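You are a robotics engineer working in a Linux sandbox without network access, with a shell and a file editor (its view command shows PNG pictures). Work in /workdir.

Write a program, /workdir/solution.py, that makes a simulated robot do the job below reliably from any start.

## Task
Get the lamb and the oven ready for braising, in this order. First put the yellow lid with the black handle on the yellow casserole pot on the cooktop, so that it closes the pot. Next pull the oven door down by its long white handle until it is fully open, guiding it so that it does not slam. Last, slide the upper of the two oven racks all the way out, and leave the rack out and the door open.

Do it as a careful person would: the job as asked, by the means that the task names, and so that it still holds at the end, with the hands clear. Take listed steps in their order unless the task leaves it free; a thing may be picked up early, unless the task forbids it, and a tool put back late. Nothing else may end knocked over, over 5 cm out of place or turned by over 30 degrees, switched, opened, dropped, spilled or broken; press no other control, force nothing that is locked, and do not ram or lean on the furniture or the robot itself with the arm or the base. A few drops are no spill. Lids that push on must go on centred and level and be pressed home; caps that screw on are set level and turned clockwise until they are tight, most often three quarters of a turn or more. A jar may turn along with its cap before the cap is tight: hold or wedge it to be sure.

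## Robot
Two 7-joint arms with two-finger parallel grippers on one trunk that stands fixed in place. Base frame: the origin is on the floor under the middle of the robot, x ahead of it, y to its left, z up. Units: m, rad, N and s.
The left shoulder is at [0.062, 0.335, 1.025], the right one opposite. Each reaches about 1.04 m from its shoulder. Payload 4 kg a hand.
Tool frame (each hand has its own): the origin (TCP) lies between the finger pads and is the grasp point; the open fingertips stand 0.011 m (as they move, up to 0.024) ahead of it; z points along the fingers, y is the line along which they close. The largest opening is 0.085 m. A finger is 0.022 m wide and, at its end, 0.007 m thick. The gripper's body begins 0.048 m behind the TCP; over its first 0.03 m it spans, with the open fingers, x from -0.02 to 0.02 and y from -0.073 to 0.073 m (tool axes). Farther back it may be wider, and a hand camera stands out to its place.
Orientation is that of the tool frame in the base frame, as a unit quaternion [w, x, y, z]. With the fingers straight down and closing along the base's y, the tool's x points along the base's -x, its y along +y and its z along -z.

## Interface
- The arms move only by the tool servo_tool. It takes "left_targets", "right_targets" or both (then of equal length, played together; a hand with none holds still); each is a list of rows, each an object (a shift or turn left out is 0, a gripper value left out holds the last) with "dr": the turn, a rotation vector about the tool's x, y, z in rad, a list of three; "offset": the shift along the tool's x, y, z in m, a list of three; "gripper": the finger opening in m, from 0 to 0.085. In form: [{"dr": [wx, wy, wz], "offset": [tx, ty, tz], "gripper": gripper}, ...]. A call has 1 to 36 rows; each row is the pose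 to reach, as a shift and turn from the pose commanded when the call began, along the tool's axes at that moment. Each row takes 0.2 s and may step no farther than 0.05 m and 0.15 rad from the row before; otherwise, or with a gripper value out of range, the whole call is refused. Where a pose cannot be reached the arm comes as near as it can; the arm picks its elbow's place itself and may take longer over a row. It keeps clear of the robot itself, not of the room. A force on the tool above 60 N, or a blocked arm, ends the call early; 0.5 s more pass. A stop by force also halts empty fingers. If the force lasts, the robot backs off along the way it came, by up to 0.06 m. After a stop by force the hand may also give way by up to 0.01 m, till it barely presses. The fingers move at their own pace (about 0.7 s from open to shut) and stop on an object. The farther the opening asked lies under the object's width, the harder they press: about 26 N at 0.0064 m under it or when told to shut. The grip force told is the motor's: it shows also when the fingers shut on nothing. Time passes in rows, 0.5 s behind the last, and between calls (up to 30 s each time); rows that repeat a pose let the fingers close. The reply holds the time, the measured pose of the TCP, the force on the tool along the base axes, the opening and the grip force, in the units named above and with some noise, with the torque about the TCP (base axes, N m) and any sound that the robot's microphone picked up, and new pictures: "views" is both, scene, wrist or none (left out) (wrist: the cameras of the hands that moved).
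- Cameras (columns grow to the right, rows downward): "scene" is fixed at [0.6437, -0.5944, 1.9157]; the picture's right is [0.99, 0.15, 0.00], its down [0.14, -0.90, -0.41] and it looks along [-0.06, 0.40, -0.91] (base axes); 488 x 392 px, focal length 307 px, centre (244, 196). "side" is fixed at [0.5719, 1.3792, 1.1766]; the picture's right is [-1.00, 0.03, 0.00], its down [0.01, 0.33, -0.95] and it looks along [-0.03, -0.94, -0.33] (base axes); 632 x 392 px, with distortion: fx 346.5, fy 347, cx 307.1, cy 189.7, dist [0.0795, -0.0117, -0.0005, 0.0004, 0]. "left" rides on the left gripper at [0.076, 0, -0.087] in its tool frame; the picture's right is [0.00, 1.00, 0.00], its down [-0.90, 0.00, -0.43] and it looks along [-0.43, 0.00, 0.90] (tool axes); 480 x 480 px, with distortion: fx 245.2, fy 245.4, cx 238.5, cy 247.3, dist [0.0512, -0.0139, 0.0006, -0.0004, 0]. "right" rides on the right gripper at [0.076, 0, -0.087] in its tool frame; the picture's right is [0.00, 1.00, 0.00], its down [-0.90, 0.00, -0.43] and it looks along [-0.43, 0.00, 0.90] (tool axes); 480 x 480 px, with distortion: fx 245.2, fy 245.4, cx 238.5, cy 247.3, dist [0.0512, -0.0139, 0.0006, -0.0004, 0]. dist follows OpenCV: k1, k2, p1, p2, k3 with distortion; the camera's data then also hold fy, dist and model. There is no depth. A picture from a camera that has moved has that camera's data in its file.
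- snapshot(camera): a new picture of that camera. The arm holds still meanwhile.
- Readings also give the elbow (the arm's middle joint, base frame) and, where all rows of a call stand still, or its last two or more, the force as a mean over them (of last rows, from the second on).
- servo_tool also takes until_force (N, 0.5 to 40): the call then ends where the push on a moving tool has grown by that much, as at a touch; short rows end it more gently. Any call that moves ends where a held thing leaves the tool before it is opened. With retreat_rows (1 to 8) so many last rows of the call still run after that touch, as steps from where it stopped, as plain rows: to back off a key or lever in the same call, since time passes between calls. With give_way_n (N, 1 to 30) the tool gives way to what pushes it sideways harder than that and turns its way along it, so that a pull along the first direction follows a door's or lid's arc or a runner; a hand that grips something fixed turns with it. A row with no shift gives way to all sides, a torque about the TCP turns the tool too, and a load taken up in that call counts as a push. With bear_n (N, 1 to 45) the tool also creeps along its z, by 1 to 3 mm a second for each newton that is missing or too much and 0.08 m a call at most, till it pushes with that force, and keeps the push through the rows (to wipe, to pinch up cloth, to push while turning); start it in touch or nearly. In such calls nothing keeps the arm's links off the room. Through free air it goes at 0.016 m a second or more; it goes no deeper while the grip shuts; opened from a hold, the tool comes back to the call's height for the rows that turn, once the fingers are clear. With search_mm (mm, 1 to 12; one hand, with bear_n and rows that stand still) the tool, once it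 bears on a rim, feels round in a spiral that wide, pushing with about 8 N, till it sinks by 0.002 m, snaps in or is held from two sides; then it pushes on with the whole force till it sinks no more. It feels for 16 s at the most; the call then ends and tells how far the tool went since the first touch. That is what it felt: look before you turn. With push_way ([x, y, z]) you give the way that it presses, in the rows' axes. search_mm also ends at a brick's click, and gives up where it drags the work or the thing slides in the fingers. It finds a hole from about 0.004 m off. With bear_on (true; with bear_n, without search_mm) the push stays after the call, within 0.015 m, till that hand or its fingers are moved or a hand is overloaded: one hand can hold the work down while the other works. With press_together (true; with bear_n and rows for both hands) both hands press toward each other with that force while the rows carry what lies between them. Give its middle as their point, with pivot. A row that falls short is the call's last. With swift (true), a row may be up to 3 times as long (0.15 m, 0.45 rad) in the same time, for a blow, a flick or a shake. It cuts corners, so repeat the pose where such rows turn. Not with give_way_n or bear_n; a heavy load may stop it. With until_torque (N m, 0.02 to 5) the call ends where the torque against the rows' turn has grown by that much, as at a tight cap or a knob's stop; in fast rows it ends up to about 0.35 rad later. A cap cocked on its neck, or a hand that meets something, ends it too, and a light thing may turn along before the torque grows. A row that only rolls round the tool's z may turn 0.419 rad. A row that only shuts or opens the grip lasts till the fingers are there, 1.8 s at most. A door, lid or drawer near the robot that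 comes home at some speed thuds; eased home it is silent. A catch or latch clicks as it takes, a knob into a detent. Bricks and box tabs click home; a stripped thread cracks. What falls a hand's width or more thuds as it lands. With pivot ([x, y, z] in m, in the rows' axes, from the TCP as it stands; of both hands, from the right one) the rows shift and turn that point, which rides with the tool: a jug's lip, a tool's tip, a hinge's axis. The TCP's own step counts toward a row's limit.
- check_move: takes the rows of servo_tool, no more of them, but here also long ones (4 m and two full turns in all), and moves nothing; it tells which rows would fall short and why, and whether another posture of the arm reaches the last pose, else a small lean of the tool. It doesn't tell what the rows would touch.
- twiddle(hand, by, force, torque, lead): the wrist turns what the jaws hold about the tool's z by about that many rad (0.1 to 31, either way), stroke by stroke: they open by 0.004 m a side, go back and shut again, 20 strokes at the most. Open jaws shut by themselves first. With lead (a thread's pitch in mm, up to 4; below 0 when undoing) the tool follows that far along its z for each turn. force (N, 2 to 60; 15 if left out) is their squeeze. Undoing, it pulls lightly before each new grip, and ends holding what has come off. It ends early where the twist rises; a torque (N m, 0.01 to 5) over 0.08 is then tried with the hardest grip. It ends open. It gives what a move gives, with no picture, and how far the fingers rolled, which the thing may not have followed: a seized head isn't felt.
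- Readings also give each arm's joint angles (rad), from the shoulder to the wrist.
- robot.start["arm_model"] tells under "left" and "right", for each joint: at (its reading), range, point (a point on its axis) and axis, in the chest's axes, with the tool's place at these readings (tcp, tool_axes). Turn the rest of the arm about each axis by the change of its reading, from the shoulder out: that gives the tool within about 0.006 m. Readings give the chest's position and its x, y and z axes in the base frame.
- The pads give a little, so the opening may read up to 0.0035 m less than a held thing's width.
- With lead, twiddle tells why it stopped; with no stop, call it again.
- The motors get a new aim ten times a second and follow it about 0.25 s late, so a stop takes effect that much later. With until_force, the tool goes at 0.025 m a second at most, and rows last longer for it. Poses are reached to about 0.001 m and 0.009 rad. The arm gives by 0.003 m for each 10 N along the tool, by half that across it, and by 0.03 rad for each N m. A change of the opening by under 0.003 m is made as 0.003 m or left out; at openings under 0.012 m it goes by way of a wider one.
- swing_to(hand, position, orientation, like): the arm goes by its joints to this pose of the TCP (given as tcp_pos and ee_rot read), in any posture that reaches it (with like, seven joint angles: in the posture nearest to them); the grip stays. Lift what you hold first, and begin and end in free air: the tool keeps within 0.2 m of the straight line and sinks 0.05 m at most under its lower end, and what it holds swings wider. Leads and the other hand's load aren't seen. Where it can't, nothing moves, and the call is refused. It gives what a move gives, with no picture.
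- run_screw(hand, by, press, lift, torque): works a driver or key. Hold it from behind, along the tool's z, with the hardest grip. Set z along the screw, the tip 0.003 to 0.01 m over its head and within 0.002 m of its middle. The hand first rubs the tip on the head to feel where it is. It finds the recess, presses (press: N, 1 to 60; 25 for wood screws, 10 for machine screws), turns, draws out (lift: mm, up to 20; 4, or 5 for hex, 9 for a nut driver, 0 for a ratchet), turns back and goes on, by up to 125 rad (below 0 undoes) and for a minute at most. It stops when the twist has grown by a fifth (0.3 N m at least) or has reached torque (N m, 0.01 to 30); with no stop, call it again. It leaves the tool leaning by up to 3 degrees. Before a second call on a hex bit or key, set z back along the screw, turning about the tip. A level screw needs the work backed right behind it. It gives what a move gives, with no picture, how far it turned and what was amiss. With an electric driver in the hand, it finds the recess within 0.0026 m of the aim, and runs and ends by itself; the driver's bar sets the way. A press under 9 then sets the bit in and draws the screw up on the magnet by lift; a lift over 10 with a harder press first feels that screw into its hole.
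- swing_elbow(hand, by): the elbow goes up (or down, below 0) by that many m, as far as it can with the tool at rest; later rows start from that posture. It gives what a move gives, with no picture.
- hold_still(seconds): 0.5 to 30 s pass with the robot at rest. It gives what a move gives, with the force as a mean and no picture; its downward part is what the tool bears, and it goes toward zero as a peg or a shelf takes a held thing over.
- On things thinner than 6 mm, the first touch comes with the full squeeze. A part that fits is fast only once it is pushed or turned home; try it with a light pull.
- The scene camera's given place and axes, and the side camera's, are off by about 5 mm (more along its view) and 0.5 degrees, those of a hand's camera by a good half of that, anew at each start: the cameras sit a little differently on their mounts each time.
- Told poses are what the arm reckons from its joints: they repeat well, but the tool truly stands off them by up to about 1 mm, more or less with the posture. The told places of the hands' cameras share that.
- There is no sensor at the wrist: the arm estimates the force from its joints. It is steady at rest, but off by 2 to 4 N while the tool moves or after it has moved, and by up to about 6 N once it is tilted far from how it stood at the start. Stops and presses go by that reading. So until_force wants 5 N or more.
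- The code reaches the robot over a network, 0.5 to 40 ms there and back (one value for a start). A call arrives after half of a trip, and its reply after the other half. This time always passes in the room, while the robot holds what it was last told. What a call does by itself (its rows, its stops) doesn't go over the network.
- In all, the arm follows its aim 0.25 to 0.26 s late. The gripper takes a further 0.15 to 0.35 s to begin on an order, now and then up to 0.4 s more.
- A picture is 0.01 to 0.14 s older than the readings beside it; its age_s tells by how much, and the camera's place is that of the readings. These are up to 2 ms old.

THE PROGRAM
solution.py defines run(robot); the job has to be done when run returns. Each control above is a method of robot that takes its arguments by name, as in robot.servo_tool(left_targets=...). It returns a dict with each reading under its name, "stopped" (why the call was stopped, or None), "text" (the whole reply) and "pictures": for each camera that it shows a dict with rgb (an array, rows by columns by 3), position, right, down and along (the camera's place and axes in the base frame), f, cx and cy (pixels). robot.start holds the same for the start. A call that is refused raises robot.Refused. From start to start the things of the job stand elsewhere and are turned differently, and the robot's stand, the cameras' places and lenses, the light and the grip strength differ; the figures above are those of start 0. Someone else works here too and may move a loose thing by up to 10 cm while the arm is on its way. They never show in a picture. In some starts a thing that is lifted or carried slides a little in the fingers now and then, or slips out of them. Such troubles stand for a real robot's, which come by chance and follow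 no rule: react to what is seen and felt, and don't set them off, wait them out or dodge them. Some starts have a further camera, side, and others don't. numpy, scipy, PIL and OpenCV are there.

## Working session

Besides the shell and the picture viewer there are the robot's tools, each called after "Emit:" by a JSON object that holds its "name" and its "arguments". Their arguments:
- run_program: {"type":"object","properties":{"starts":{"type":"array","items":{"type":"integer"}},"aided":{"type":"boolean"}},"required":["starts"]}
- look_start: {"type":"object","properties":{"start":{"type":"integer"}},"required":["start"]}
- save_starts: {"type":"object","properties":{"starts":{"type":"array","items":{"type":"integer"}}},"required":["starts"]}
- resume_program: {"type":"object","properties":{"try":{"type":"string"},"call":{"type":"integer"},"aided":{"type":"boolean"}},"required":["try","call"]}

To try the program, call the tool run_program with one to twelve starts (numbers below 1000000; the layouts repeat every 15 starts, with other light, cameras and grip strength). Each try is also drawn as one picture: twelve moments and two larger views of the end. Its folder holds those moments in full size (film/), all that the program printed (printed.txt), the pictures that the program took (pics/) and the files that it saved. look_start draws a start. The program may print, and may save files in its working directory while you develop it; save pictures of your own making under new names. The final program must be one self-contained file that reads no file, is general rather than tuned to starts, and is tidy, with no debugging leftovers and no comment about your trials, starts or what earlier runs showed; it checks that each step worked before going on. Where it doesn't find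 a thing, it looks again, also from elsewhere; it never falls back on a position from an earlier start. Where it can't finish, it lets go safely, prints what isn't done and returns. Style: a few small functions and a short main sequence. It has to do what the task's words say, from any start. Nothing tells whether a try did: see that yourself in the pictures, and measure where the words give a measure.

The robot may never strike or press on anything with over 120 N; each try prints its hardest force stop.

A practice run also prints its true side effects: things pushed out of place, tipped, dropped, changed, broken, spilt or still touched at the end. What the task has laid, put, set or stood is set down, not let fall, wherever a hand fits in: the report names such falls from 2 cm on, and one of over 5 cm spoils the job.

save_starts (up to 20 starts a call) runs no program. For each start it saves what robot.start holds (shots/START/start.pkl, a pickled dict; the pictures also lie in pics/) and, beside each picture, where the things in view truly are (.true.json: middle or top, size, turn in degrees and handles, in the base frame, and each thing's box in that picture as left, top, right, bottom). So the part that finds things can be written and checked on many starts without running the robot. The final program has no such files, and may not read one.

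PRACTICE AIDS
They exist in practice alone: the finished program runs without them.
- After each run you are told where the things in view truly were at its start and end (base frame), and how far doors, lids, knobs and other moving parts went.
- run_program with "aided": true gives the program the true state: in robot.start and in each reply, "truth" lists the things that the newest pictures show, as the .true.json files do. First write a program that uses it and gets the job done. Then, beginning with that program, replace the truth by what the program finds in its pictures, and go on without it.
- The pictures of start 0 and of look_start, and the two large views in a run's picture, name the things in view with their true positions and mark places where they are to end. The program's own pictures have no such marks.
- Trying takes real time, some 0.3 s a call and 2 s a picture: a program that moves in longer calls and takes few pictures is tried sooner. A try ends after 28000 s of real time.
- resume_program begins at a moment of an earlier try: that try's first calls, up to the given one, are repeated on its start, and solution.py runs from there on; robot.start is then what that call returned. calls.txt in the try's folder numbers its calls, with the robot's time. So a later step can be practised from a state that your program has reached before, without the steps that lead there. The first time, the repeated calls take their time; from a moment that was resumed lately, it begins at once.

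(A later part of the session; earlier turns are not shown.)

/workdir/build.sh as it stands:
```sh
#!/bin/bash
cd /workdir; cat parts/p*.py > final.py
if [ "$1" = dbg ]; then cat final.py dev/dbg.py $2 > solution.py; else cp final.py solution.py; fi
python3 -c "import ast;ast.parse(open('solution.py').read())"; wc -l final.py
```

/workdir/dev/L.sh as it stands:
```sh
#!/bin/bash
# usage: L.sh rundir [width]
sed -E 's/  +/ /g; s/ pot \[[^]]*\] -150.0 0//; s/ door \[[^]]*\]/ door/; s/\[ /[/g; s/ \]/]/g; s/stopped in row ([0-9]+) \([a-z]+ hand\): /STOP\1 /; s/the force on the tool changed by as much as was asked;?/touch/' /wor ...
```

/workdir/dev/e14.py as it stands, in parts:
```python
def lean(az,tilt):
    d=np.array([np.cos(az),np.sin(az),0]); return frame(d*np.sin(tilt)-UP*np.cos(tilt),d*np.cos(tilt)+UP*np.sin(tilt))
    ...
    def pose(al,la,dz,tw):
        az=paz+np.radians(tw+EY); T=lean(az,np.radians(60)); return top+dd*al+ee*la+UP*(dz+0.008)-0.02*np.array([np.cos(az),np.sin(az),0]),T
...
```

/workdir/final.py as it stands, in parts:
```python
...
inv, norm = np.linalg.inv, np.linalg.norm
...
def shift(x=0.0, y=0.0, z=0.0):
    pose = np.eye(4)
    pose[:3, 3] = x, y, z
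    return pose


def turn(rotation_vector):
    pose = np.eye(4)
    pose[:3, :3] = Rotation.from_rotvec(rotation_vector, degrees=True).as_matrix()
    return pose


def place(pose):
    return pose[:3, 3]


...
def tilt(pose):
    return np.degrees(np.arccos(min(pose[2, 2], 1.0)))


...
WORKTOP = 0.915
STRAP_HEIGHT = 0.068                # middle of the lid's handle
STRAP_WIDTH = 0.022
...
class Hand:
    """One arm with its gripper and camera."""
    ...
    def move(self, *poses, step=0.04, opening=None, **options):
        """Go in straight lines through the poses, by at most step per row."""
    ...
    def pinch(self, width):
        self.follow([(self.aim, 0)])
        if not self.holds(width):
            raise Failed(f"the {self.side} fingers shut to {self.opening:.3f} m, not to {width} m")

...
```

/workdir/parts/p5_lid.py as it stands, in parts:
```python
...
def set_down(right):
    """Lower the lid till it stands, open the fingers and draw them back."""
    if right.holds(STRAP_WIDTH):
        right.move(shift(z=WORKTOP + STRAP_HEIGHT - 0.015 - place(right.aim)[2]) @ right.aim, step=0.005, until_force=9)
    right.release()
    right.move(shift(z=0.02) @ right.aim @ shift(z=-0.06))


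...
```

View /workdir/runs/026_start1/film.png

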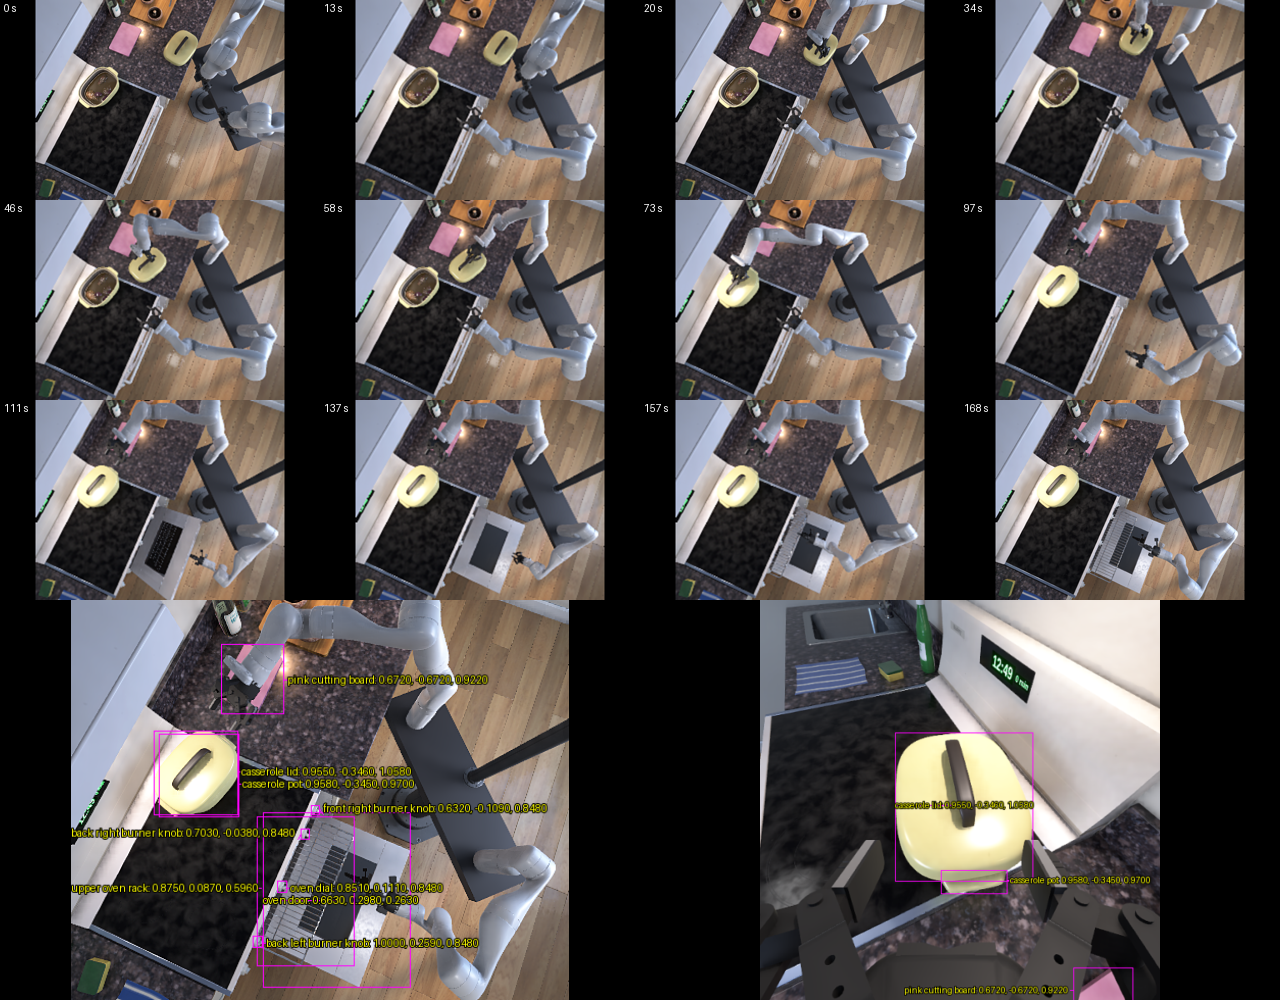

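Emit:
{"name": "run_program", "arguments": {"starts": [0,2,3,6,9,12], "aided": true}}

```text
start 0: the program ran to its end; ended at 139 s after 100 calls; force stops 0; side effects: casserole was pushed out of place; picture: runs/027_start0/film.png
truly, at the start (base frame, m): casserole lid middle [0.435, -0.354, 0.952], turned 27.0 degrees; casserole pot middle [0.922, -0.38, 0.97], turned -150.0 degrees; oven door middle [0.834, 0.057, 0.516], turned to -0.0 degrees (shut 0.0, open 88.0); front right burner knob middle [0.597, -0.144, 0.848], turned to 0.0 degrees (shut 0.0, open 190.0)
truly, at the end (base frame, m): casserole lid middle [0.716, -0.485, 0.959], turned 26.0 degrees; casserole pot middle [0.986, -0.362, 0.97], turned -143.0 degrees; oven door middle [0.834, 0.057, 0.516], turned to -0.0 degrees (shut 0.0, open 88.0); back right burner knob middle [0.667, -0.073, 0.848], turned to 0.0 degrees (shut 0.0, open 190.0); front right burner knob middle [0.597, -0.144, 0.848], turned to 0.0 degrees (shut 0.0, open 190.0); oven dial middle [0.816, 0.075, 0.848], turned to 0.0 degrees (shut 0.0, open 240.0); pink cutting board middle [0.636, -0.707, 0.922], turned -135.0 degrees; lamb shank middle [0.934, -0.361, 0.952], turned -137.0 degrees; onion wedge middle [1.009, -0.323, 0.98], turned -179.0 degrees; lamb shank middle [0.98, -0.409, 0.952], turned 39.0 degrees; lamb shank middle [1.046, -0.314, 0.956], turned 123.0 degrees; top kitchen unit drawer middle [0.482, -0.561, 0.79], slid to 0.0 (shut 0.0, open 0.635)
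truly, parts that move: oven door turns from 0 (shut) to 88 (open) degrees: -0 at the start, -0 to -0 on the way, -0 at the end; front right burner knob turns from 0 (shut) to 190 (open) degrees: 0 at the start, 0 to 0 on the way, 0 at the end; oven dial turns from 0 (shut) to 240 (open) degrees: 0 at the start, 0 to 0 on the way, 0 at the end; back right burner knob turns from 0 (shut) to 190 (open) degrees: 0 at the start, 0 to 0 on the way, 0 at the end; back left burner knob turns from 0 (shut) to 190 (open) degrees: 0 at the start, 0 to 0 on the way, 0 at the end; front left burner knob turns from 0 (shut) to 190 (open) degrees: 0 at the start, 0 to 0 on the way, 0 at the end; top kitchen unit drawer slides from 0 (shut) to 635 (open) mm: 0 at the start, 0 to 0 on the way, 0 at the end; second kitchen unit drawer slides from 0 (shut) to 635 (open) mm: 0 at the start, 0 to 0 on the way, 0 at the end
Starting over with the lid: stopped in row 5 (right hand): the held thing left the tool; the commanded pose is now the measured one
Starting over with the lid: stopped in row 6 (right hand): the held thing left the tool; the commanded pose is now the measured one
Starting over with the lid: stopped in row 5 (right hand): the held thing left the tool; the commanded pose is now the measured one
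Starting over with the lid: stopped in row 7 (right hand): the held thing left the tool; the commanded pose is now the measured one
Starting over with the lid: the right hand fell short of a pose
Stopped: the right hand fell short of a pose. Not done: lid on the pot, oven door open, upper rack out.

start 2: the program ran to its end; ended at 162 s after 73 calls; force stops 0; side effects: none; picture: runs/027_start2/film.png
truly, at the start (base frame, m): casserole lid middle [0.444, -0.477, 0.952], turned 148.0 degrees; casserole pot middle [0.958, -0.345, 0.97], turned -150.0 degrees; oven door middle [0.869, 0.092, 0.516], turned to -0.0 degrees (shut 0.0, open 88.0)
truly, at the end (base frame, m): casserole lid middle [0.958, -0.343, 1.058], turned -150.0 degrees; casserole pot middle [0.958, -0.345, 0.97], turned -150.0 degrees; oven door middle [0.663, 0.298, 0.263], turned to 88.0 degrees (shut 0.0, open 88.0); upper oven rack middle [0.875, 0.087, 0.596], slid to 0.27 (shut 0.0, open 0.27); oven dial middle [0.851, 0.111, 0.848], turned to 0.0 degrees (shut 0.0, open 240.0); back right burner knob middle [0.703, -0.038, 0.848], turned to 0.0 degrees (shut 0.0, open 190.0); front right burner knob middle [0.632, -0.109, 0.848], turned to 0.0 degrees (shut 0.0, open 190.0); pink cutting board middle [0.672, -0.672, 0.922], turned -135.0 degrees; back left burner knob middle [1.0, 0.259, 0.848], turned to 0.0 degrees (shut 0.0, open 190.0)
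truly, parts that move: oven door turns from 0 (shut) to 88 (open) degrees: -0 at the start, -0 to 88 on the way, 88 at the end; oven dial turns from 0 (shut) to 240 (open) degrees: 0 at the start, 0 to 0 on the way, 0 at the end; back left burner knob turns from 0 (shut) to 190 (open) degrees: 0 at the start, 0 to 0 on the way, 0 at the end; back right burner knob turns from 0 (shut) to 190 (open) degrees: 0 at the start, 0 to 0 on the way, 0 at the end; front right burner knob turns from 0 (shut) to 190 (open) degrees: 0 at the start, 0 to 0 on the way, 0 at the end; front left burner knob turns from 0 (shut) to 190 (open) degrees: 0 at the start, 0 to 0 on the way, 0 at the end; top kitchen unit drawer slides from 0 (shut) to 635 (open) mm: 0 at the start, 0 to 0 on the way, 0 at the end; second kitchen unit drawer slides from 0 (shut) to 635 (open) mm: 0 at the start, 0 to 0 on the way, 0 at the end
Done: the pot is closed, the door is open and the upper rack is out.

start 3: the program ran to its end; ended at 162 s after 77 calls; force stops 0; side effects: none; picture: runs/027_start3/film.png
truly, at the start (base frame, m): casserole lid middle [0.488, -0.479, 0.952], turned -161.0 degrees; casserole pot middle [0.922, -0.38, 0.97], turned -150.0 degrees; oven door middle [0.834, 0.057, 0.516], turned to -0.0 degrees (shut 0.0, open 88.0); front right burner knob middle [0.597, -0.144, 0.848], turned to 0.0 degrees (shut 0.0, open 190.0)
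truly, at the end (base frame, m): casserole lid middle [0.923, -0.379, 1.058], turned -151.0 degrees; casserole pot middle [0.923, -0.38, 0.97], turned -150.0 degrees; oven door middle [0.628, 0.263, 0.263], turned to 88.0 degrees (shut 0.0, open 88.0); upper oven rack middle [0.84, 0.051, 0.596], slid to 0.27 (shut 0.0, open 0.27); back right burner knob middle [0.667, -0.073, 0.848], turned to 0.0 degrees (shut 0.0, open 190.0); oven dial middle [0.816, 0.075, 0.848], turned to 0.0 degrees (shut 0.0, open 240.0); front right burner knob middle [0.597, -0.144, 0.848], turned to 0.0 degrees (shut 0.0, open 190.0); pink cutting board middle [0.637, -0.707, 0.922], turned -135.0 degrees; back left burner knob middle [0.964, 0.224, 0.848], turned to 0.0 degrees (shut 0.0, open 190.0)
truly, parts that move: oven door turns from 0 (shut) to 88 (open) degrees: -0 at the start, -0 to 88 on the way, 88 at the end; front right burner knob turns from 0 (shut) to 190 (open) degrees: 0 at the start, 0 to 0 on the way, 0 at the end; oven dial turns from 0 (shut) to 240 (open) degrees: 0 at the start, 0 to 0 on the way, 0 at the end; back right burner knob turns from 0 (shut) to 190 (open) degrees: 0 at the start, 0 to 0 on the way, 0 at the end; back left burner knob turns from 0 (shut) to 190 (open) degrees: 0 at the start, 0 to 0 on the way, 0 at the end; top kitchen unit drawer slides from 0 (shut) to 635 (open) mm: 0 at the start, 0 to 0 on the way, 0 at the end; second kitchen unit drawer slides from 0 (shut) to 635 (open) mm: 0 at the start, 0 to 0 on the way, 0 at the end; front left burner knob turns from 0 (shut) to 190 (open) degrees: 0 at the start, 0 to 0 on the way, 0 at the end
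Done: the pot is closed, the door is open and the upper rack is out.

start 6: the program ran to its end; ended at 169 s after 74 calls; force stops 0; side effects: none; picture: runs/027_start6/film.png
truly, at the start (base frame, m): casserole lid middle [0.52, -0.262, 0.952], turned -73.0 degrees; casserole pot middle [0.958, -0.345, 0.97], turned -150.0 degrees; oven door middle [0.869, 0.092, 0.516], turned to -0.0 degrees (shut 0.0, open 88.0); front right burner knob middle [0.632, -0.109, 0.848], turned to 0.0 degrees (shut 0.0, open 190.0)
truly, at the end (base frame, m): casserole lid middle [0.958, -0.346, 1.058], turned -150.0 degrees; casserole pot middle [0.958, -0.345, 0.97], turned -150.0 degrees; oven door middle [0.663, 0.298, 0.263], turned to 88.0 degrees (shut 0.0, open 88.0); upper oven rack middle [0.875, 0.087, 0.596], slid to 0.27 (shut 0.0, open 0.27); oven dial middle [0.851, 0.111, 0.848], turned to 0.0 degrees (shut 0.0, open 240.0); back right burner knob middle [0.703, -0.038, 0.848], turned to 0.0 degrees (shut 0.0, open 190.0); front right burner knob middle [0.632, -0.109, 0.848], turned to 0.0 degrees (shut 0.0, open 190.0); pink cutting board middle [0.672, -0.672, 0.922], turned -135.0 degrees; back left burner knob middle [1.0, 0.259, 0.848], turned to 0.0 degrees (shut 0.0, open 190.0)
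truly, parts that move: oven door turns from 0 (shut) to 88 (open) degrees: -0 at the start, -0 to 88 on the way, 88 at the end; front right burner knob turns from 0 (shut) to 190 (open) degrees: 0 at the start, 0 to 0 on the way, 0 at the end; oven dial turns from 0 (shut) to 240 (open) degrees: 0 at the start, 0 to 0 on the way, 0 at the end; back right burner knob turns from 0 (shut) to 190 (open) degrees: 0 at the start, 0 to 0 on the way, 0 at the end; back left burner knob turns from 0 (shut) to 190 (open) degrees: 0 at the start, 0 to 0 on the way, 0 at the end; front left burner knob turns from 0 (shut) to 190 (open) degrees: 0 at the start, 0 to 0 on the way, 0 at the end; top kitchen unit drawer slides from 0 (shut) to 635 (open) mm: 0 at the start, 0 to 0 on the way, 0 at the end; second kitchen unit drawer slides from 0 (shut) to 635 (open) mm: 0 at the start, 0 to 0 on the way, 0 at the end
Done: the pot is closed, the door is open and the upper rack is out.

start 9: the program ran to its end; ended at 161 s after 73 calls; force stops 0; side effects: none; picture: runs/027_start9/film.png
truly, at the start (base frame, m): casserole lid middle [0.447, -0.454, 0.952], turned 46.0 degrees; casserole pot middle [0.958, -0.345, 0.97], turned -150.0 degrees; oven door middle [0.869, 0.092, 0.516], turned to -0.0 degrees (shut 0.0, open 88.0); front right burner knob middle [0.632, -0.109, 0.848], turned to 0.0 degrees (shut 0.0, open 190.0)
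truly, at the end (base frame, m): casserole lid middle [0.959, -0.346, 1.058], turned 30.0 degrees; casserole pot middle [0.959, -0.345, 0.97], turned -150.0 degrees; oven door middle [0.663, 0.298, 0.263], turned to 88.0 degrees (shut 0.0, open 88.0); upper oven rack middle [0.875, 0.087, 0.596], slid to 0.27 (shut 0.0, open 0.27); oven dial middle [0.851, 0.111, 0.848], turned to 0.0 degrees (shut 0.0, open 240.0); back right burner knob middle [0.703, -0.038, 0.848], turned to 0.0 degrees (shut 0.0, open 190.0); front right burner knob middle [0.632, -0.109, 0.848], turned to 0.0 degrees (shut 0.0, open 190.0); pink cutting board middle [0.672, -0.672, 0.922], turned -135.0 degrees; back left burner knob middle [1.0, 0.259, 0.848], turned to 0.0 degrees (shut 0.0, open 190.0)
truly, parts that move: oven door turns from 0 (shut) to 88 (open) degrees: -0 at the start, -0 to 88 on the way, 88 at the end; front right burner knob turns from 0 (shut) to 190 (open) degrees: 0 at the start, 0 to 0 on the way, 0 at the end; oven dial turns from 0 (shut) to 240 (open) degrees: 0 at the start, 0 to 0 on the way, 0 at the end; back right burner knob turns from 0 (shut) to 190 (open) degrees: 0 at the start, 0 to 0 on the way, 0 at the end; back left burner knob turns from 0 (shut) to 190 (open) degrees: 0 at the start, 0 to 0 on the way, 0 at the end; front left burner knob turns from 0 (shut) to 190 (open) degrees: 0 at the start, 0 to 0 on the way, 0 at the end; top kitchen unit drawer slides from 0 (shut) to 635 (open) mm: 0 at the start, 0 to 0 on the way, 0 at the end; second kitchen unit drawer slides from 0 (shut) to 635 (open) mm: 0 at the start, 0 to 0 on the way, 0 at the end
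Done: the pot is closed, the door is open and the upper rack is out.

start 12: the program ran to its end; ended at 164 s after 73 calls; force stops 0; side effects: none; picture: runs/027_start12/film.png
truly, at the start (base frame, m): casserole lid middle [0.443, -0.431, 0.952], turned 135.0 degrees; casserole pot middle [0.958, -0.345, 0.97], turned -150.0 degrees; oven door middle [0.869, 0.092, 0.516], turned to -0.0 degrees (shut 0.0, open 88.0); front right burner knob middle [0.632, -0.109, 0.848], turned to 0.0 degrees (shut 0.0, open 190.0)
truly, at the end (base frame, m): casserole lid middle [0.957, -0.345, 1.058], turned -150.0 degrees; casserole pot middle [0.958, -0.345, 0.97], turned -150.0 degrees; oven door middle [0.663, 0.298, 0.263], turned to 88.0 degrees (shut 0.0, open 88.0); upper oven rack middle [0.875, 0.087, 0.596], slid to 0.27 (shut 0.0, open 0.27); oven dial middle [0.851, 0.111, 0.848], turned to 0.0 degrees (shut 0.0, open 240.0); back right burner knob middle [0.703, -0.038, 0.848], turned to 0.0 degrees (shut 0.0, open 190.0); front right burner knob middle [0.632, -0.109, 0.848], turned to 0.0 degrees (shut 0.0, open 190.0); pink cutting board middle [0.672, -0.672, 0.922], turned -135.0 degrees; back left burner knob middle [1.0, 0.259, 0.848], turned to 0.0 degrees (shut 0.0, open 190.0)
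truly, parts that move: oven door turns from 0 (shut) to 88 (open) degrees: -0 at the start, -0 to 88 on the way, 88 at the end; front right burner knob turns from 0 (shut) to 190 (open) degrees: 0 at the start, 0 to 0 on the way, 0 at the end; oven dial turns from 0 (shut) to 240 (open) degrees: 0 at the start, 0 to 0 on the way, 0 at the end; back right burner knob turns from 0 (shut) to 190 (open) degrees: 0 at the start, 0 to 0 on the way, 0 at the end; back left burner knob turns from 0 (shut) to 190 (open) degrees: 0 at the start, 0 to 0 on the way, 0 at the end; front left burner knob turns from 0 (shut) to 190 (open) degrees: 0 at the start, 0 to 0 on the way, 0 at the end; top kitchen unit drawer slides from 0 (shut) to 635 (open) mm: 0 at the start, 0 to 0 on the way, 0 at the end; second kitchen unit drawer slides from 0 (shut) to 635 (open) mm: 0 at the start, 0 to 0 on the way, 0 at the end
Done: the pot is closed, the door is open and the upper rack is out.
```

```bash
cd /workdir; ls dev; grep -n "^def " dev/base.py dev/kin*.py 2>/dev/null | cut -c1-150
```

```text
L.sh
T.py
a.png
base.py
cam.py
dbg.py
e1.py
e10.py
e11.py
e12.py
e13.py
e14.py
e2.py
e3.py
e4.py
e5.py
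e6.py
e7.py
e8.py
e9.py
grip.py
k1.py
k2.py
k3.py
k4.py
kin.py
m_left.png
m_right.png
m_scene.png
m_side.png
mont.py
shape.py
srs.py
summ.py
t1.py
t2.py
t3.py
t4.py
t5.py
v1.py
v2.py
dev/base.py:5:def unit(v): v=np.asarray(v,float); return v/np.linalg.norm(v)
dev/base.py:6:def rot(axis,a):
dev/base.py:8:def frame(z,x):
dev/base.py:10:def q2R(q): return Rot.from_quat(q,scalar_first=True).as_matrix()
dev/base.py:11:def R2q(R): return Rot.from_matrix(R).as_quat(scalar_first=True).tolist()
dev/base.py:12:def rv(R): return Rot.from_matrix(R).as_rotvec()
dev/base.py:14:def lookpose(eye,target,xhint):
dev/base.py:53:def thing(r,name):
dev/kin.py:3:def unit(v): v=np.asarray(v,float); return v/np.linalg.norm(v)
dev/kin.py:4:def rot(axis,a):
dev/kin.py:6:def frame(z,x):
dev/kin.py:40:def load(n): return pickle.load(open(f'/workdir/shots/{n}/start.pkl','rb'))
```

```bash
cd /workdir; dev/L.sh 027_start0 200 | sed -E 's/ q=\[[^]]*\]//' | sed -n '10,$p'
```

```text
 pot [0.9238 -0.3851 0.9173] 27.7 0.2 [0.87 0.68 0.44 0.39] 0.7
 13.4 l find_pot:408 p=[0.7224 -0.0851 1.0901] F=[1.1 1.1 1.7] op=0.0853 
 18.2 r close_pot:536 p=[0.3513 -0.134 1.1829] F=[-1.1 -0.9 -0.5] op=0.0853 
 20.7 r find_lid:431 p=[0.4153 -0.3303 1.2152] F=[0.2 -0.3 0.4] op=0.0853 
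 LOOK 3 right find_lid:433 lid [0.435, -0.354, 0.952] 27.0 0 door -0.0
 lid [0.4315 -0.3501 0.9173] 26.9 0.5 [0.97 0.97 0.97 0.97 0.33 0.15 0.] 0.7
 LOOK 4 left watch:488 lid [0.435, -0.354, 0.952] 27.0 0 door -0.0
 pot [0.9238 -0.3803 0.9176] 29.5 0.1 [0.83 0.67 0.66 0.65 0.28] 0.45
 lid [0.4345 -0.3515 0.9206] 26.7 0.7 [0.07] 0.45
 22.6 r take_lid:451 p=[0.432 -0.3496 1.1826] F=[-0.2 -0.7 0.3] op=0.0853 
 LOOK 5 right take_lid:452 lid [0.435, -0.354, 0.952] 27.0 0 door -0.0
 lid [0.4321 -0.35 0.9157] 26.8 0.3 [0.92 0.92 0.12 0.08 0.06] 0.45
 25.0 r take_lid:451 p=[0.4323 -0.3495 1.0628] F=[-0.1 1.1 -1.] op=0.0853 
 LOOK 6 right take_lid:452 lid [0.435, -0.354, 0.952] 27.0 0 door -0.0
 lid [0.4315 -0.3506 0.9155] 26.8 0.2 [0.93 0.93 0.12 0.12 0.08] 0.45
 26.2 r take_lid:451 p=[0.4314 -0.3506 1.0233] F=[-0.1 1. 0.6] op=0.0853 
 LOOK 7 right take_lid:452 lid [0.435, -0.354, 0.952] 27.0 0 door -0.0
 lid [0.4306 -0.3507 0.9155] 26.7 0.1 [0.86 0.86 0.86 0.04 0.03] 0.45
 28.7 r take_lid:458 p=[0.4308 -0.3511 0.9826] F=[0.7 -0.7 0.9] op=0.0853 
 30.4 r take_lid:460 p=[0.4324 -0.3535 0.9833] F=[3.7 -5.1 0.3] op=0.0216 
 31.6 r stand_lid:476 p=[0.4306 -0.351 1.007] F=[1.2 -0.2 -16.] op=0.0216 
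 34.1 r stand_lid:477 p=[0.5558 -0.4447 1.0081] F=[0.2 0.7 -17.] op=0.0216 
 36.2 r set_down:467 p=[0.5555 -0.444 0.9836] F=[0.5 0.2 -15.7] op=0.0216 STOP8 touch the 
 38.7 r set_down:468 p=[0.5556 -0.4441 0.9816] F=[0.3 0. 0.7] op=0.0853 
 39.6 r set_down:469 p=[0.5557 -0.4439 1.0618] F=[1.5 0.3 -1.5] op=0.0853 
 41.0 r find_lid:431 p=[0.5563 -0.4442 1.2155] F=[1.3 0.1 0.5] op=0.0853 
 LOOK 8 right find_lid:433 lid [0.558, -0.445, 0.952] 18.0 0 door -0.0
 lid [0.5549 -0.4397 0.9162] 17.5 0.3 [0.98 0.98 0.98 0.98 0.28 0.25 0.] 0.7
 LOOK 9 left watch:488 lid [0.558, -0.445, 0.952] 18.0 0 door -0.0
 pot [0.9236 -0.38 0.9178] 29.5 0.2 [0.85 0.84 0.79 0.3 0.21] 0.45
 lid [0.5584 -0.4402 0.9207] 17.2 0.9 [0.94] 0.45
 44.7 r take_lid:451 p=[0.47 -0.4669 1.0313] F=[-0.6 0.8 1.1] op=0.0853 
 LOOK 10 right take_lid:452 lid [0.558, -0.445, 0.952] 18.0 0 door -0.0
 lid [0.5566 -0.4385 0.9156] 17.7 0.4 [1. 1. 0.13 0.12 0.1] 0.45
 46.1 r take_lid:451 p=[0.505 -0.4545 1.011] F=[0. 1.3 0.1] op=0.0853 
 LOOK 11 right take_lid:452 lid [0.558, -0.445, 0.952] 18.0 0 door -0.0
 lid [0.5558 -0.4392 0.9159] 17.7 0.4 [0.9 0.9 0.14 0.12 0.11] 0.45
 48.7 r take_lid:458 p=[0.5373 -0.4445 0.9911] F=[-1.6 0.9 -0.5] op=0.0853 
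 50.9 r take_lid:460 p=[0.5378 -0.4486 0.9919] F=[0.7 -3.7 1.1] op=0.0221 
 52.3 r bring_to_pot:498 p=[0.5371 -0.4455 1.0863] F=[1.1 2.5 -0.1] op=0.0 STOP5 the held thing left the tool; the commanded pose is now the
 53.8 r set_down:468 p=[0.5373 -0.4453 1.0864] F=[0.8 2.6 -0.6] op=0.0853 
 54.8 r set_down:469 p=[0.4875 -0.4606 1.1361] F=[0.5 1.6 1.7] op=0.0853 
 57.0 r find_lid:431 p=[0.5563 -0.4443 1.2145] F=[-0.1 -0.4 -1.] op=0.0853 
 LOOK 12 right find_lid:433 lid [0.556, -0.44, 0.952] 17.0 0 door -0.0
 lid [0.5533 -0.435 0.9154] -162.7 0.7 [0.98 0.98 0.98 0.97 0.42 0.22 0.] 0.7
 LOOK 13 left watch:488 lid [0.556, -0.44, 0.952] 17.0 0 door -0.0
 pot [0.9236 -0.3801 0.9178] 29.4 0.3 [0.85 0.84 0.8 0.79 0.28] 0.45
 lid [0.5568 -0.4354 0.9211] 16.9 0.9 [0.94] 0.45
 60.6 r take_lid:451 p=[0.4676 -0.4615 1.0312] F=[-0.3 -0.2 0.5] op=0.0853 
 LOOK 14 right take_lid:452 lid [0.556, -0.44, 0.952] 17.0 0 door -0.0
 lid [0.5551 -0.4346 0.9155] 17.6 0.3 [1. 1. 0.11 0.09 0.08] 0.45
 61.9 r take_lid:451 p=[0.5034 -0.4504 1.0102] F=[0.4 -0.2 0.8] op=0.0853 
 LOOK 15 right take_lid:452 lid [0.556, -0.44, 0.952] 17.0 0 door -0.0
 lid [0.5543 -0.4347 0.9157] 17.5 0.4 [0.91 0.91 0.12 0.1 0.05] 0.45
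 64.6 r take_lid:458 p=[0.5348 -0.4401 0.9901] F=[-0.2 0.6 2.5] op=0.0853 
 66.4 r take_lid:460 p=[0.5355 -0.4445 0.9907] F=[0.2 -4.6 1.4] op=0.0221 
 68.9 r bring_to_pot:498 p=[0.5352 -0.4407 1.1309] F=[-0.1 1.5 -14.5] op=0.0221 
 70.4 r bring_to_pot:500 p=[0.6873 -0.4698 1.1394] F=[-1.1 1.6 1.6] op=0.0 STOP6 the held thing left the tool; the commanded pose is now the
 72.9 r set_down:468 p=[0.6877 -0.4695 1.1373] F=[-0.9 0.6 0.9] op=0.0853 
 74.0 r set_down:469 p=[0.6377 -0.4866 1.1869] F=[2.3 -0.1 2.4] op=0.0853 
 76.1 r find_lid:431 p=[0.555 -0.4444 1.2155] F=[0.9 -1.1 -1.1] op=0.0853 
 LOOK 16 right find_lid:433 lid [0.64, -0.472, 0.996] 24.0 21 door -0.0
 lid [0.6496 -0.4617 0.9613] 23.2 19.9 [0.91 0.91 0.91 0.25 0.12 0.11 0.] 0.7
 LOOK 17 left watch:488 lid [0.64, -0.472, 0.996] 24.0 21 door -0.0
 pot [0.9243 -0.3801 0.9178] 29.6 0.4 [0.86 0.85 0.8 0.22 0.21] 0.45
 lid [0.6523 -0.4653 0.965] 23.6 20.9 [0.81] 0.45
 78.0 r take_lid:451 p=[0.5657 -0.4977 1.2136] F=[1.3 -0.2 1.1] op=0.0853 
 LOOK 18 right take_lid:452 lid [0.64, -0.472, 0.996] 24.0 21 door -0.0
 lid [0.6486 -0.4622 0.9609] 23.1 20.4 [0.95 0.95 0.19 0.13 0.09] 0.45
 79.6 r take_lid:451 p=[0.6006 -0.4816 1.1001] F=[0.6 -0.5 -0.6] op=0.0853 
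 LOOK 19 right take_lid:452 lid [0.64, -0.472, 0.996] 24.0 21 door -0.0
 lid [0.6485 -0.4621 0.9609] 23.2 20.4 [0.89 0.35 0.33 0.22 0.1] 0.45
 81.0 r take_lid:451 p=[0.6134 -0.476 1.0617] F=[0.5 0.6 -0.5] op=0.0853 
 LOOK 20 right take_lid:452 lid [0.64, -0.472, 0.996] 24.0 21 door -0.0
 lid [0.6481 -0.4625 0.9611] 23.4 20.4 [0.9 0.4 0.34 0.3 0.04] 0.45
 83.5 r take_lid:458 p=[0.6258 -0.4715 1.025] F=[1. 0.1 1.] op=0.0853 
 85.7 r take_lid:460 p=[0.6268 -0.4741 1.026] F=[1.1 -2.7 1.5] op=0.0216 
 87.7 r stand_lid:476 p=[0.6261 -0.4704 1.0507] F=[1.4 -0.2 -16.9] op=0.0216 
 89.8 r stand_lid:477 p=[0.5558 -0.4435 1.053] F=[1.5 -0.1 -15.1] op=0.0216 
 93.7 r set_down:467 p=[0.5556 -0.4441 0.9863] F=[-1.1 -0.3 -12.7] op=0.0216 STOP17 touch the
 95.5 r set_down:468 p=[0.5553 -0.4438 0.9862] F=[0.6 -0.7 -0.3] op=0.0853 
 97.2 r set_down:469 p=[0.5557 -0.444 1.0648] F=[0.8 0.2 0.] op=0.0853 
 98.6 r find_lid:431 p=[0.5555 -0.4445 1.2145] F=[0.2 0.5 0.] op=0.0853 
 LOOK 21 right find_lid:433 lid [0.557, -0.445, 0.952] 18.0 0 door -0.0
 lid [0.5538 -0.44 0.9157] -162.5 0.6 [0.98 0.98 0.98 0.98 0.3 0.23 0.] 0.7
 LOOK 22 left watch:488 lid [0.557, -0.445, 0.952] 18.0 0 door -0.0
 pot [0.9245 -0.3802 0.9177] 29.6 0.4 [0.86 0.85 0.8 0.28 0.2] 0.45
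 lid [0.5572 -0.4406 0.9207] 17.2 0.9 [0.93] 0.45
 102.3 r take_lid:451 p=[0.4686 -0.4666 1.0298] F=[0.8 1.1 1.2] op=0.0853 
 LOOK 23 right take_lid:452 lid [0.557, -0.445, 0.952] 18.0 0 door -0.0
 lid [0.5556 -0.4388 0.9155] 17.7 0.3 [1. 1. 0.14 0.13 0.1] 0.45
 103.6 r take_lid:451 p=[0.5037 -0.4548 1.009] F=[-0.9 0. 2.4] op=0.0853 
 LOOK 24 right take_lid:452 lid [0.557, -0.445, 0.952] 18.0 0 door -0.0
 lid [0.5549 -0.4393 0.9155] 17.7 0.4 [0.9 0.9 0.13 0.11 0.09] 0.45
 106.8 r take_lid:458 p=[0.5363 -0.4457 0.9906] F=[0.4 0.7 1.1] op=0.0853 
 108.5 r take_lid:460 p=[0.5371 -0.4488 0.991] F=[1.6 -2.2 1.4] op=0.0221 
 109.8 r bring_to_pot:498 p=[0.5351 -0.4455 1.0856] F=[0.6 0.9 0.7] op=0.0 STOP5 the held thing left the tool; the commanded pose is now the
 111.3 r set_down:468 p=[0.5354 -0.4454 1.0855] F=[0.8 -0.5 0.1] op=0.0853 
 112.4 r set_down:469 p=[0.4856 -0.4613 1.136] F=[0.5 0.4 0.9] op=0.0853 
 114.5 r find_lid:431 p=[0.5558 -0.4449 1.2155] F=[-0.3 0.1 0.8] op=0.0853 
 LOOK 25 right find_lid:433 lid [0.554, -0.442, 0.952] 18.0 0 door -0.0
 lid [0.5519 -0.4371 0.9155] 18.2 0.8 [0.98 0.98 0.98 0.98 0.39 0.29 0.] 0.7
 LOOK 26 left watch:488 lid [0.554, -0.442, 0.952] 18.0 0 door -0.0
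 pot [0.9246 -0.3804 0.9175] 29.7 0.5 [0.85 0.84 0.75 0.26 0.22] 0.45
 lid [0.5546 -0.4375 0.9211] 17.9 0.8 [0.94] 0.45
 118.2 r take_lid:451 p=[0.4667 -0.4656 1.0309] F=[1. -0.3 1.3] op=0.0853 
 LOOK 27 right take_lid:452 lid [0.554, -0.442, 0.952] 18.0 0 door -0.0
 lid [0.5532 -0.4366 0.9157] 18.4 0.3 [1. 1. 0.14 0.09 0.08] 0.45
 119.5 r take_lid:451 p=[0.5011 -0.4535 1.0115] F=[-0.5 1.2 1.2] op=0.0853 
 LOOK 28 right take_lid:452 lid [0.554, -0.442, 0.952] 18.0 0 door -0.0
 lid [0.5523 -0.4368 0.9158] 18.4 0.4 [0.92 0.92 0.15 0.13 0.07] 0.45
 122.0 r take_lid:458 p=[0.5337 -0.4434 0.9906] F=[-1.3 0.4 1.4] op=0.0853 
 123.7 r take_lid:460 p=[0.5341 -0.4469 0.9912] F=[1.2 -2.8 0.6] op=0.0221 
 125.6 r bring_to_pot:498 p=[0.5336 -0.4439 1.1291] F=[-0.1 0.9 -15.4] op=0.0221 
 127.8 r bring_to_pot:500 p=[0.74 -0.4805 1.1346] F=[0.2 -0.4 1.4] op=0.0 STOP7 the held thing left the tool; the commanded pose is now the
 129.4 r set_down:468 p=[0.7399 -0.4806 1.135] F=[-0.1 0.2 1.7] op=0.0853 
 130.3 r set_down:469 p=[0.6901 -0.4982 1.184] F=[-0.9 0.3 0.] op=0.0853 
 131.7 r find_lid:431 p=[0.7577 -0.4382 1.1924] F=[0.2 -0.8 0.7] op=0.0853 
 LOOK 29 right find_lid:433 lid [0.716, -0.485, 0.959] 26.0 3 pot [0.986, -0.362, 0.97] -143.0 0 door -0.0
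 lid [0.9791 -0.3574 1.0066] 33.9 2.5 [0.57 0.4 0.26 0.22 0.21 0.17 0.1] 0.7
 LOOK 30 scene find_lid:433 lid [0.716, -0.485, 0.959] 26.0 3 pot [0.986, -0.362, 0.97] -143.0 0 door -0.0
 lid [0.7136 -0.4911 0.9175] 25.8 2.8 [0.64 0.61 0.56 0.4 0.18 0.16 0.15] 0.7
 134.6 r find_lid:431 p=[0.5555 -0.4437 1.2147] F=[0.8 0.4 -0.4] op=0.0853 
 LOOK 31 right find_lid:433 lid [0.716, -0.485, 0.959] 26.0 3 pot [0.986, -0.362, 0.97] -143.0 0 door -0.0
 lid [0.7133 -0.4815 0.9219] 25.5 3.5 [0.94 0.93 0.37 0.33 0.17 0.13 0.] 0.7
 LOOK 32 left watch:488 lid [0.716, -0.485, 0.959] 26.0 3 pot [0.986, -0.362, 0.97] -143.0 0 door -0.0
 pot [0.9867 -0.3628 0.9178] 36.5 0.1 [0.81 0.26 0.21 0.12 0.04] 0.45
 lid [0.7162 -0.4841 0.926] 25.8 2.6 [0.82] 0.45
 136.9 r take_lid:451 p=[0.6301 -0.4621 1.1994] F=[-0.9 0.5 -0.3] op=0.0853 right hand out of reach, approached as far as the arm can: row 3 (row 3: joint 6 at
 137.7 r set_down:468 p=[0.6301 -0.4622 1.1994] F=[-0.8 0.6 -0.4] op=0.0853 
 138.9 r set_down:469 p=[0.6298 -0.4617 1.2014] F=[0.6 -0.3 0.6] op=0.0853 right hand out of reach, approached as far as the arm can: row 1 (row 1: joint 6 at 
```

View /workdir/runs/027_start0/film.png

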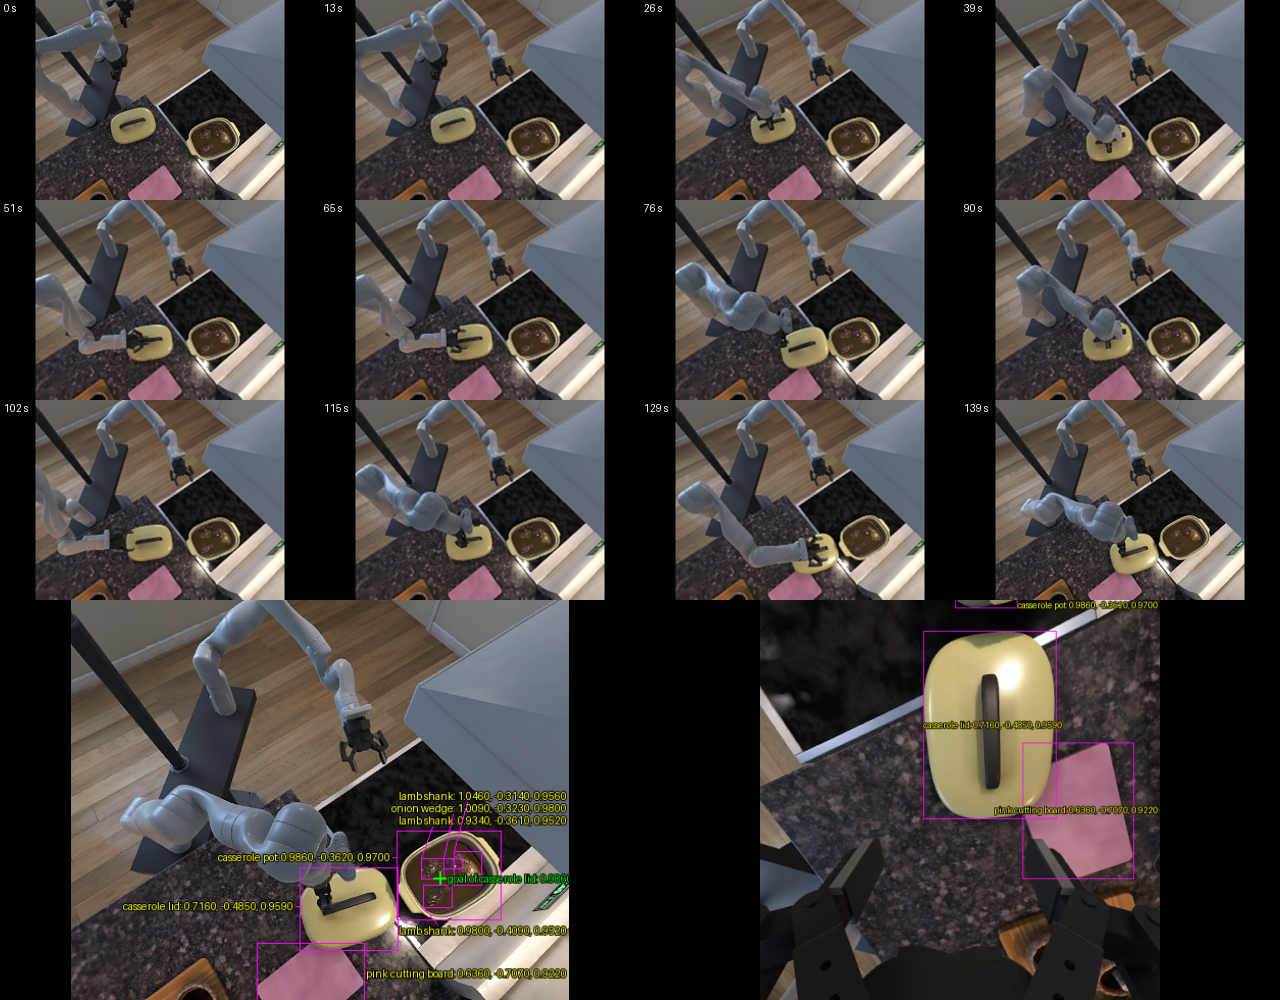

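```bash
cd /workdir; sed -n 20,32p runs/027_start0/calls.txt; grep -n "0.008\|GZ\|gz" dev/e12.py dev/e14.py dev/e9.py | cut -c1-220 | head; cat dev/grip.py | head -30
cat > dev/x1.py <<'E'

def _tl(r):
    r=r.snapshot(camera='right'); tr=r['truth']; tr=tr['things'] if isinstance(tr,dict) else tr
    t=[t for t in tr if t['name']=='casserole lid'][0]; return t
def run(robot):
    robot.start=robot.hold_still(seconds=0.5)
    left, right = Hand(robot, "left"), Hand(robot, "right")
    pot=shift(0.922,-0.38,WORKTOP)@turn(30*Z)
    for dx,dz,ln in ((-0.012,-0.004,60),(-0.02,-0.004,60),(-0.012,-0.004,66),(-0.02,0.008,60)):
        G=shift(dx,0,STRAP_HEIGHT+dz)@lean(ln)
        t=_tl(robot); lid=shift(*t['centre'][:2],WORKTOP)@turn(((t['yaw']+90)%180-90)*Z)
        print('grasp',dx,dz,ln)
        def rep(tag):
            t=_tl(robot); exp=right.pose@inv(G)@shift(z=0.037)
            print('  ',tag,np.round((np.array(t['centre'])-place(exp))*1000,1),'tilt',t.get('tilt'),'handtilt %.1f'%tilt(exp),'op',right.opening,np.round(right.joints,2))
        try:
            right.move(lid@G@shift(z=-0.08),opening=0.085)
            print('  touch',right.move(lid@G,step=0.02,until_force=12)); right.pinch(STRAP_WIDTH); rep('pinched')
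            right.move(shift(z=0.04)@lid@G,step=0.025); rep('up4')
            right.move(shift(z=0.14)@lid@G,step=0.025); rep('up14')
            right.move(shift(0.05,0.0,0.14)@lid@G,step=0.03); rep('out')
            right.move(shift(0.0,0.0,0.14)@lid@G,step=0.03); rep('back')
            right.move(shift(0.0,0.0,0.04)@lid@G,step=0.03); rep('down')
        except Failed as e: print('  ',e)
        set_down(right); right.move(lid@G@shift(z=-0.16))
E
./build.sh dbg dev/x1.py
```

```text
20 30.4 s servo_tool
21 31.6 s servo_tool
22 34.1 s servo_tool
23 36.2 s servo_tool
24 38.7 s servo_tool
25 39.6 s servo_tool
26 41.0 s servo_tool
27 41.0 s snapshot
28 41.6 s snapshot
29 44.7 s servo_tool
30 44.7 s snapshot
31 46.1 s servo_tool
32 46.2 s snapshot
dev/e12.py:32:    T=lean(paz,np.radians(60)); off=-dd*0.02+UP*0.008
dev/e12.py:39:    H.move(top+UP*0.008,step=0.008); lid,pot=rep('slid',L)
dev/e14.py:14:        az=paz+np.radians(tw+EY); T=lean(az,np.radians(60)); return top+dd*al+ee*la+UP*(dz+0.008)-0.02*np.array([np.cos(az),np.sin(az),0]),T
import sys; sys.path.insert(0,'/workdir/dev')
from kin import *
UP=np.array([0,0,1.])
def seg(p,q,r,hx,n=8):
    P=[]
    for k in np.linspace(0,1,n):
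        c=np.array(p)*(1-k)+np.array(q)*k
        for t in np.linspace(0,2*np.pi,8,endpoint=False):
            for x in (-hx,0,hx): P.append((x,c[0]+r*np.cos(t),c[1]+r*np.sin(t)))
    return np.array(P)
def box(x,y,z,n=5): return np.array([(i,j,k) for i in np.linspace(*x,n) for j in np.linspace(*y,n) for k in np.linspace(*z,2*n)])
def tip(g): return -0.033+np.sqrt(0.05715**2-(g/2-0.005)**2)
def model(g):
    al=np.arcsin((g/2-0.005)/0.05715); j=np.array([0.0127+0.05715*np.sin(al),-0.0766+0.05715*np.cos(al)])
    o=np.array([0.0306,-0.083]); e=o+0.0317*np.array([np.sin(al+np.radians(56)),np.cos(al+np.radians(56))]); f=j+o-[0.0127,-0.0766]
    t=tip(g); pad=box((-.011,.011),(g/2,g/2+0.007),(t-0.0375,t))
    links=np.vstack([seg((0.0127,-0.0766),j,0.005,0.0195),seg(o,e,0.006,0.008),seg(e,f,0.006,0.0135),seg(f,j,0.005,0.008),seg(f,(g/2+0.004,t-0.015),0.004,0.008)])
    m=np.array([1,-1,1])
    body=np.vstack([box((-.03,.03),(-.0375,.0375),(-.13,-.07)),box((-.056,-.031),(-.03,.03),(-.123,-.085))])
    cam=np.vstack([box((.062,.097),(-.045,.045),(-.118,-.085)),box((.03,.062),(-.02,.02),(-.13,-.11))])
    return {'pad+':pad,'pad-':pad*m,'lk+':links,'lk-':links*m,'body':body,'cam':cam}
piv=np.array([0.824,0.067,0.239]); a=unit([1,1,0]); n=np.cross(UP,a)
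def uw(th): t=np.radians(th); return UP*np.cos(t)+n*np.sin(t), n*np.cos(t)-UP*np.sin(t)
def pose(th,ph,be,ro,g,m,s,sg=1):
    """sg: x=sg*a at ro=0; lower finger on +v; rolls so that x -> cam*v"""
    u,w=uw(th); B=piv+0.506*u+0.056*w; t,v=uw(ph); t=-t
    R=rot(v,np.radians(be)*np.sign(np.cross(v,t)@a))@rot(t,np.radians(ro))@frame(t,sg*a)
    side=np.sign(frame(t,sg*a)[:,1]@v)
    C=np.array([(x,side*y,tip(g)) for x in (-.011,.011) for y in (g/2,g/2+0.007)])@R.T
    k=np.argmin(C@v+1e-3*(C@t)); c=C[k]
723 final.py
```

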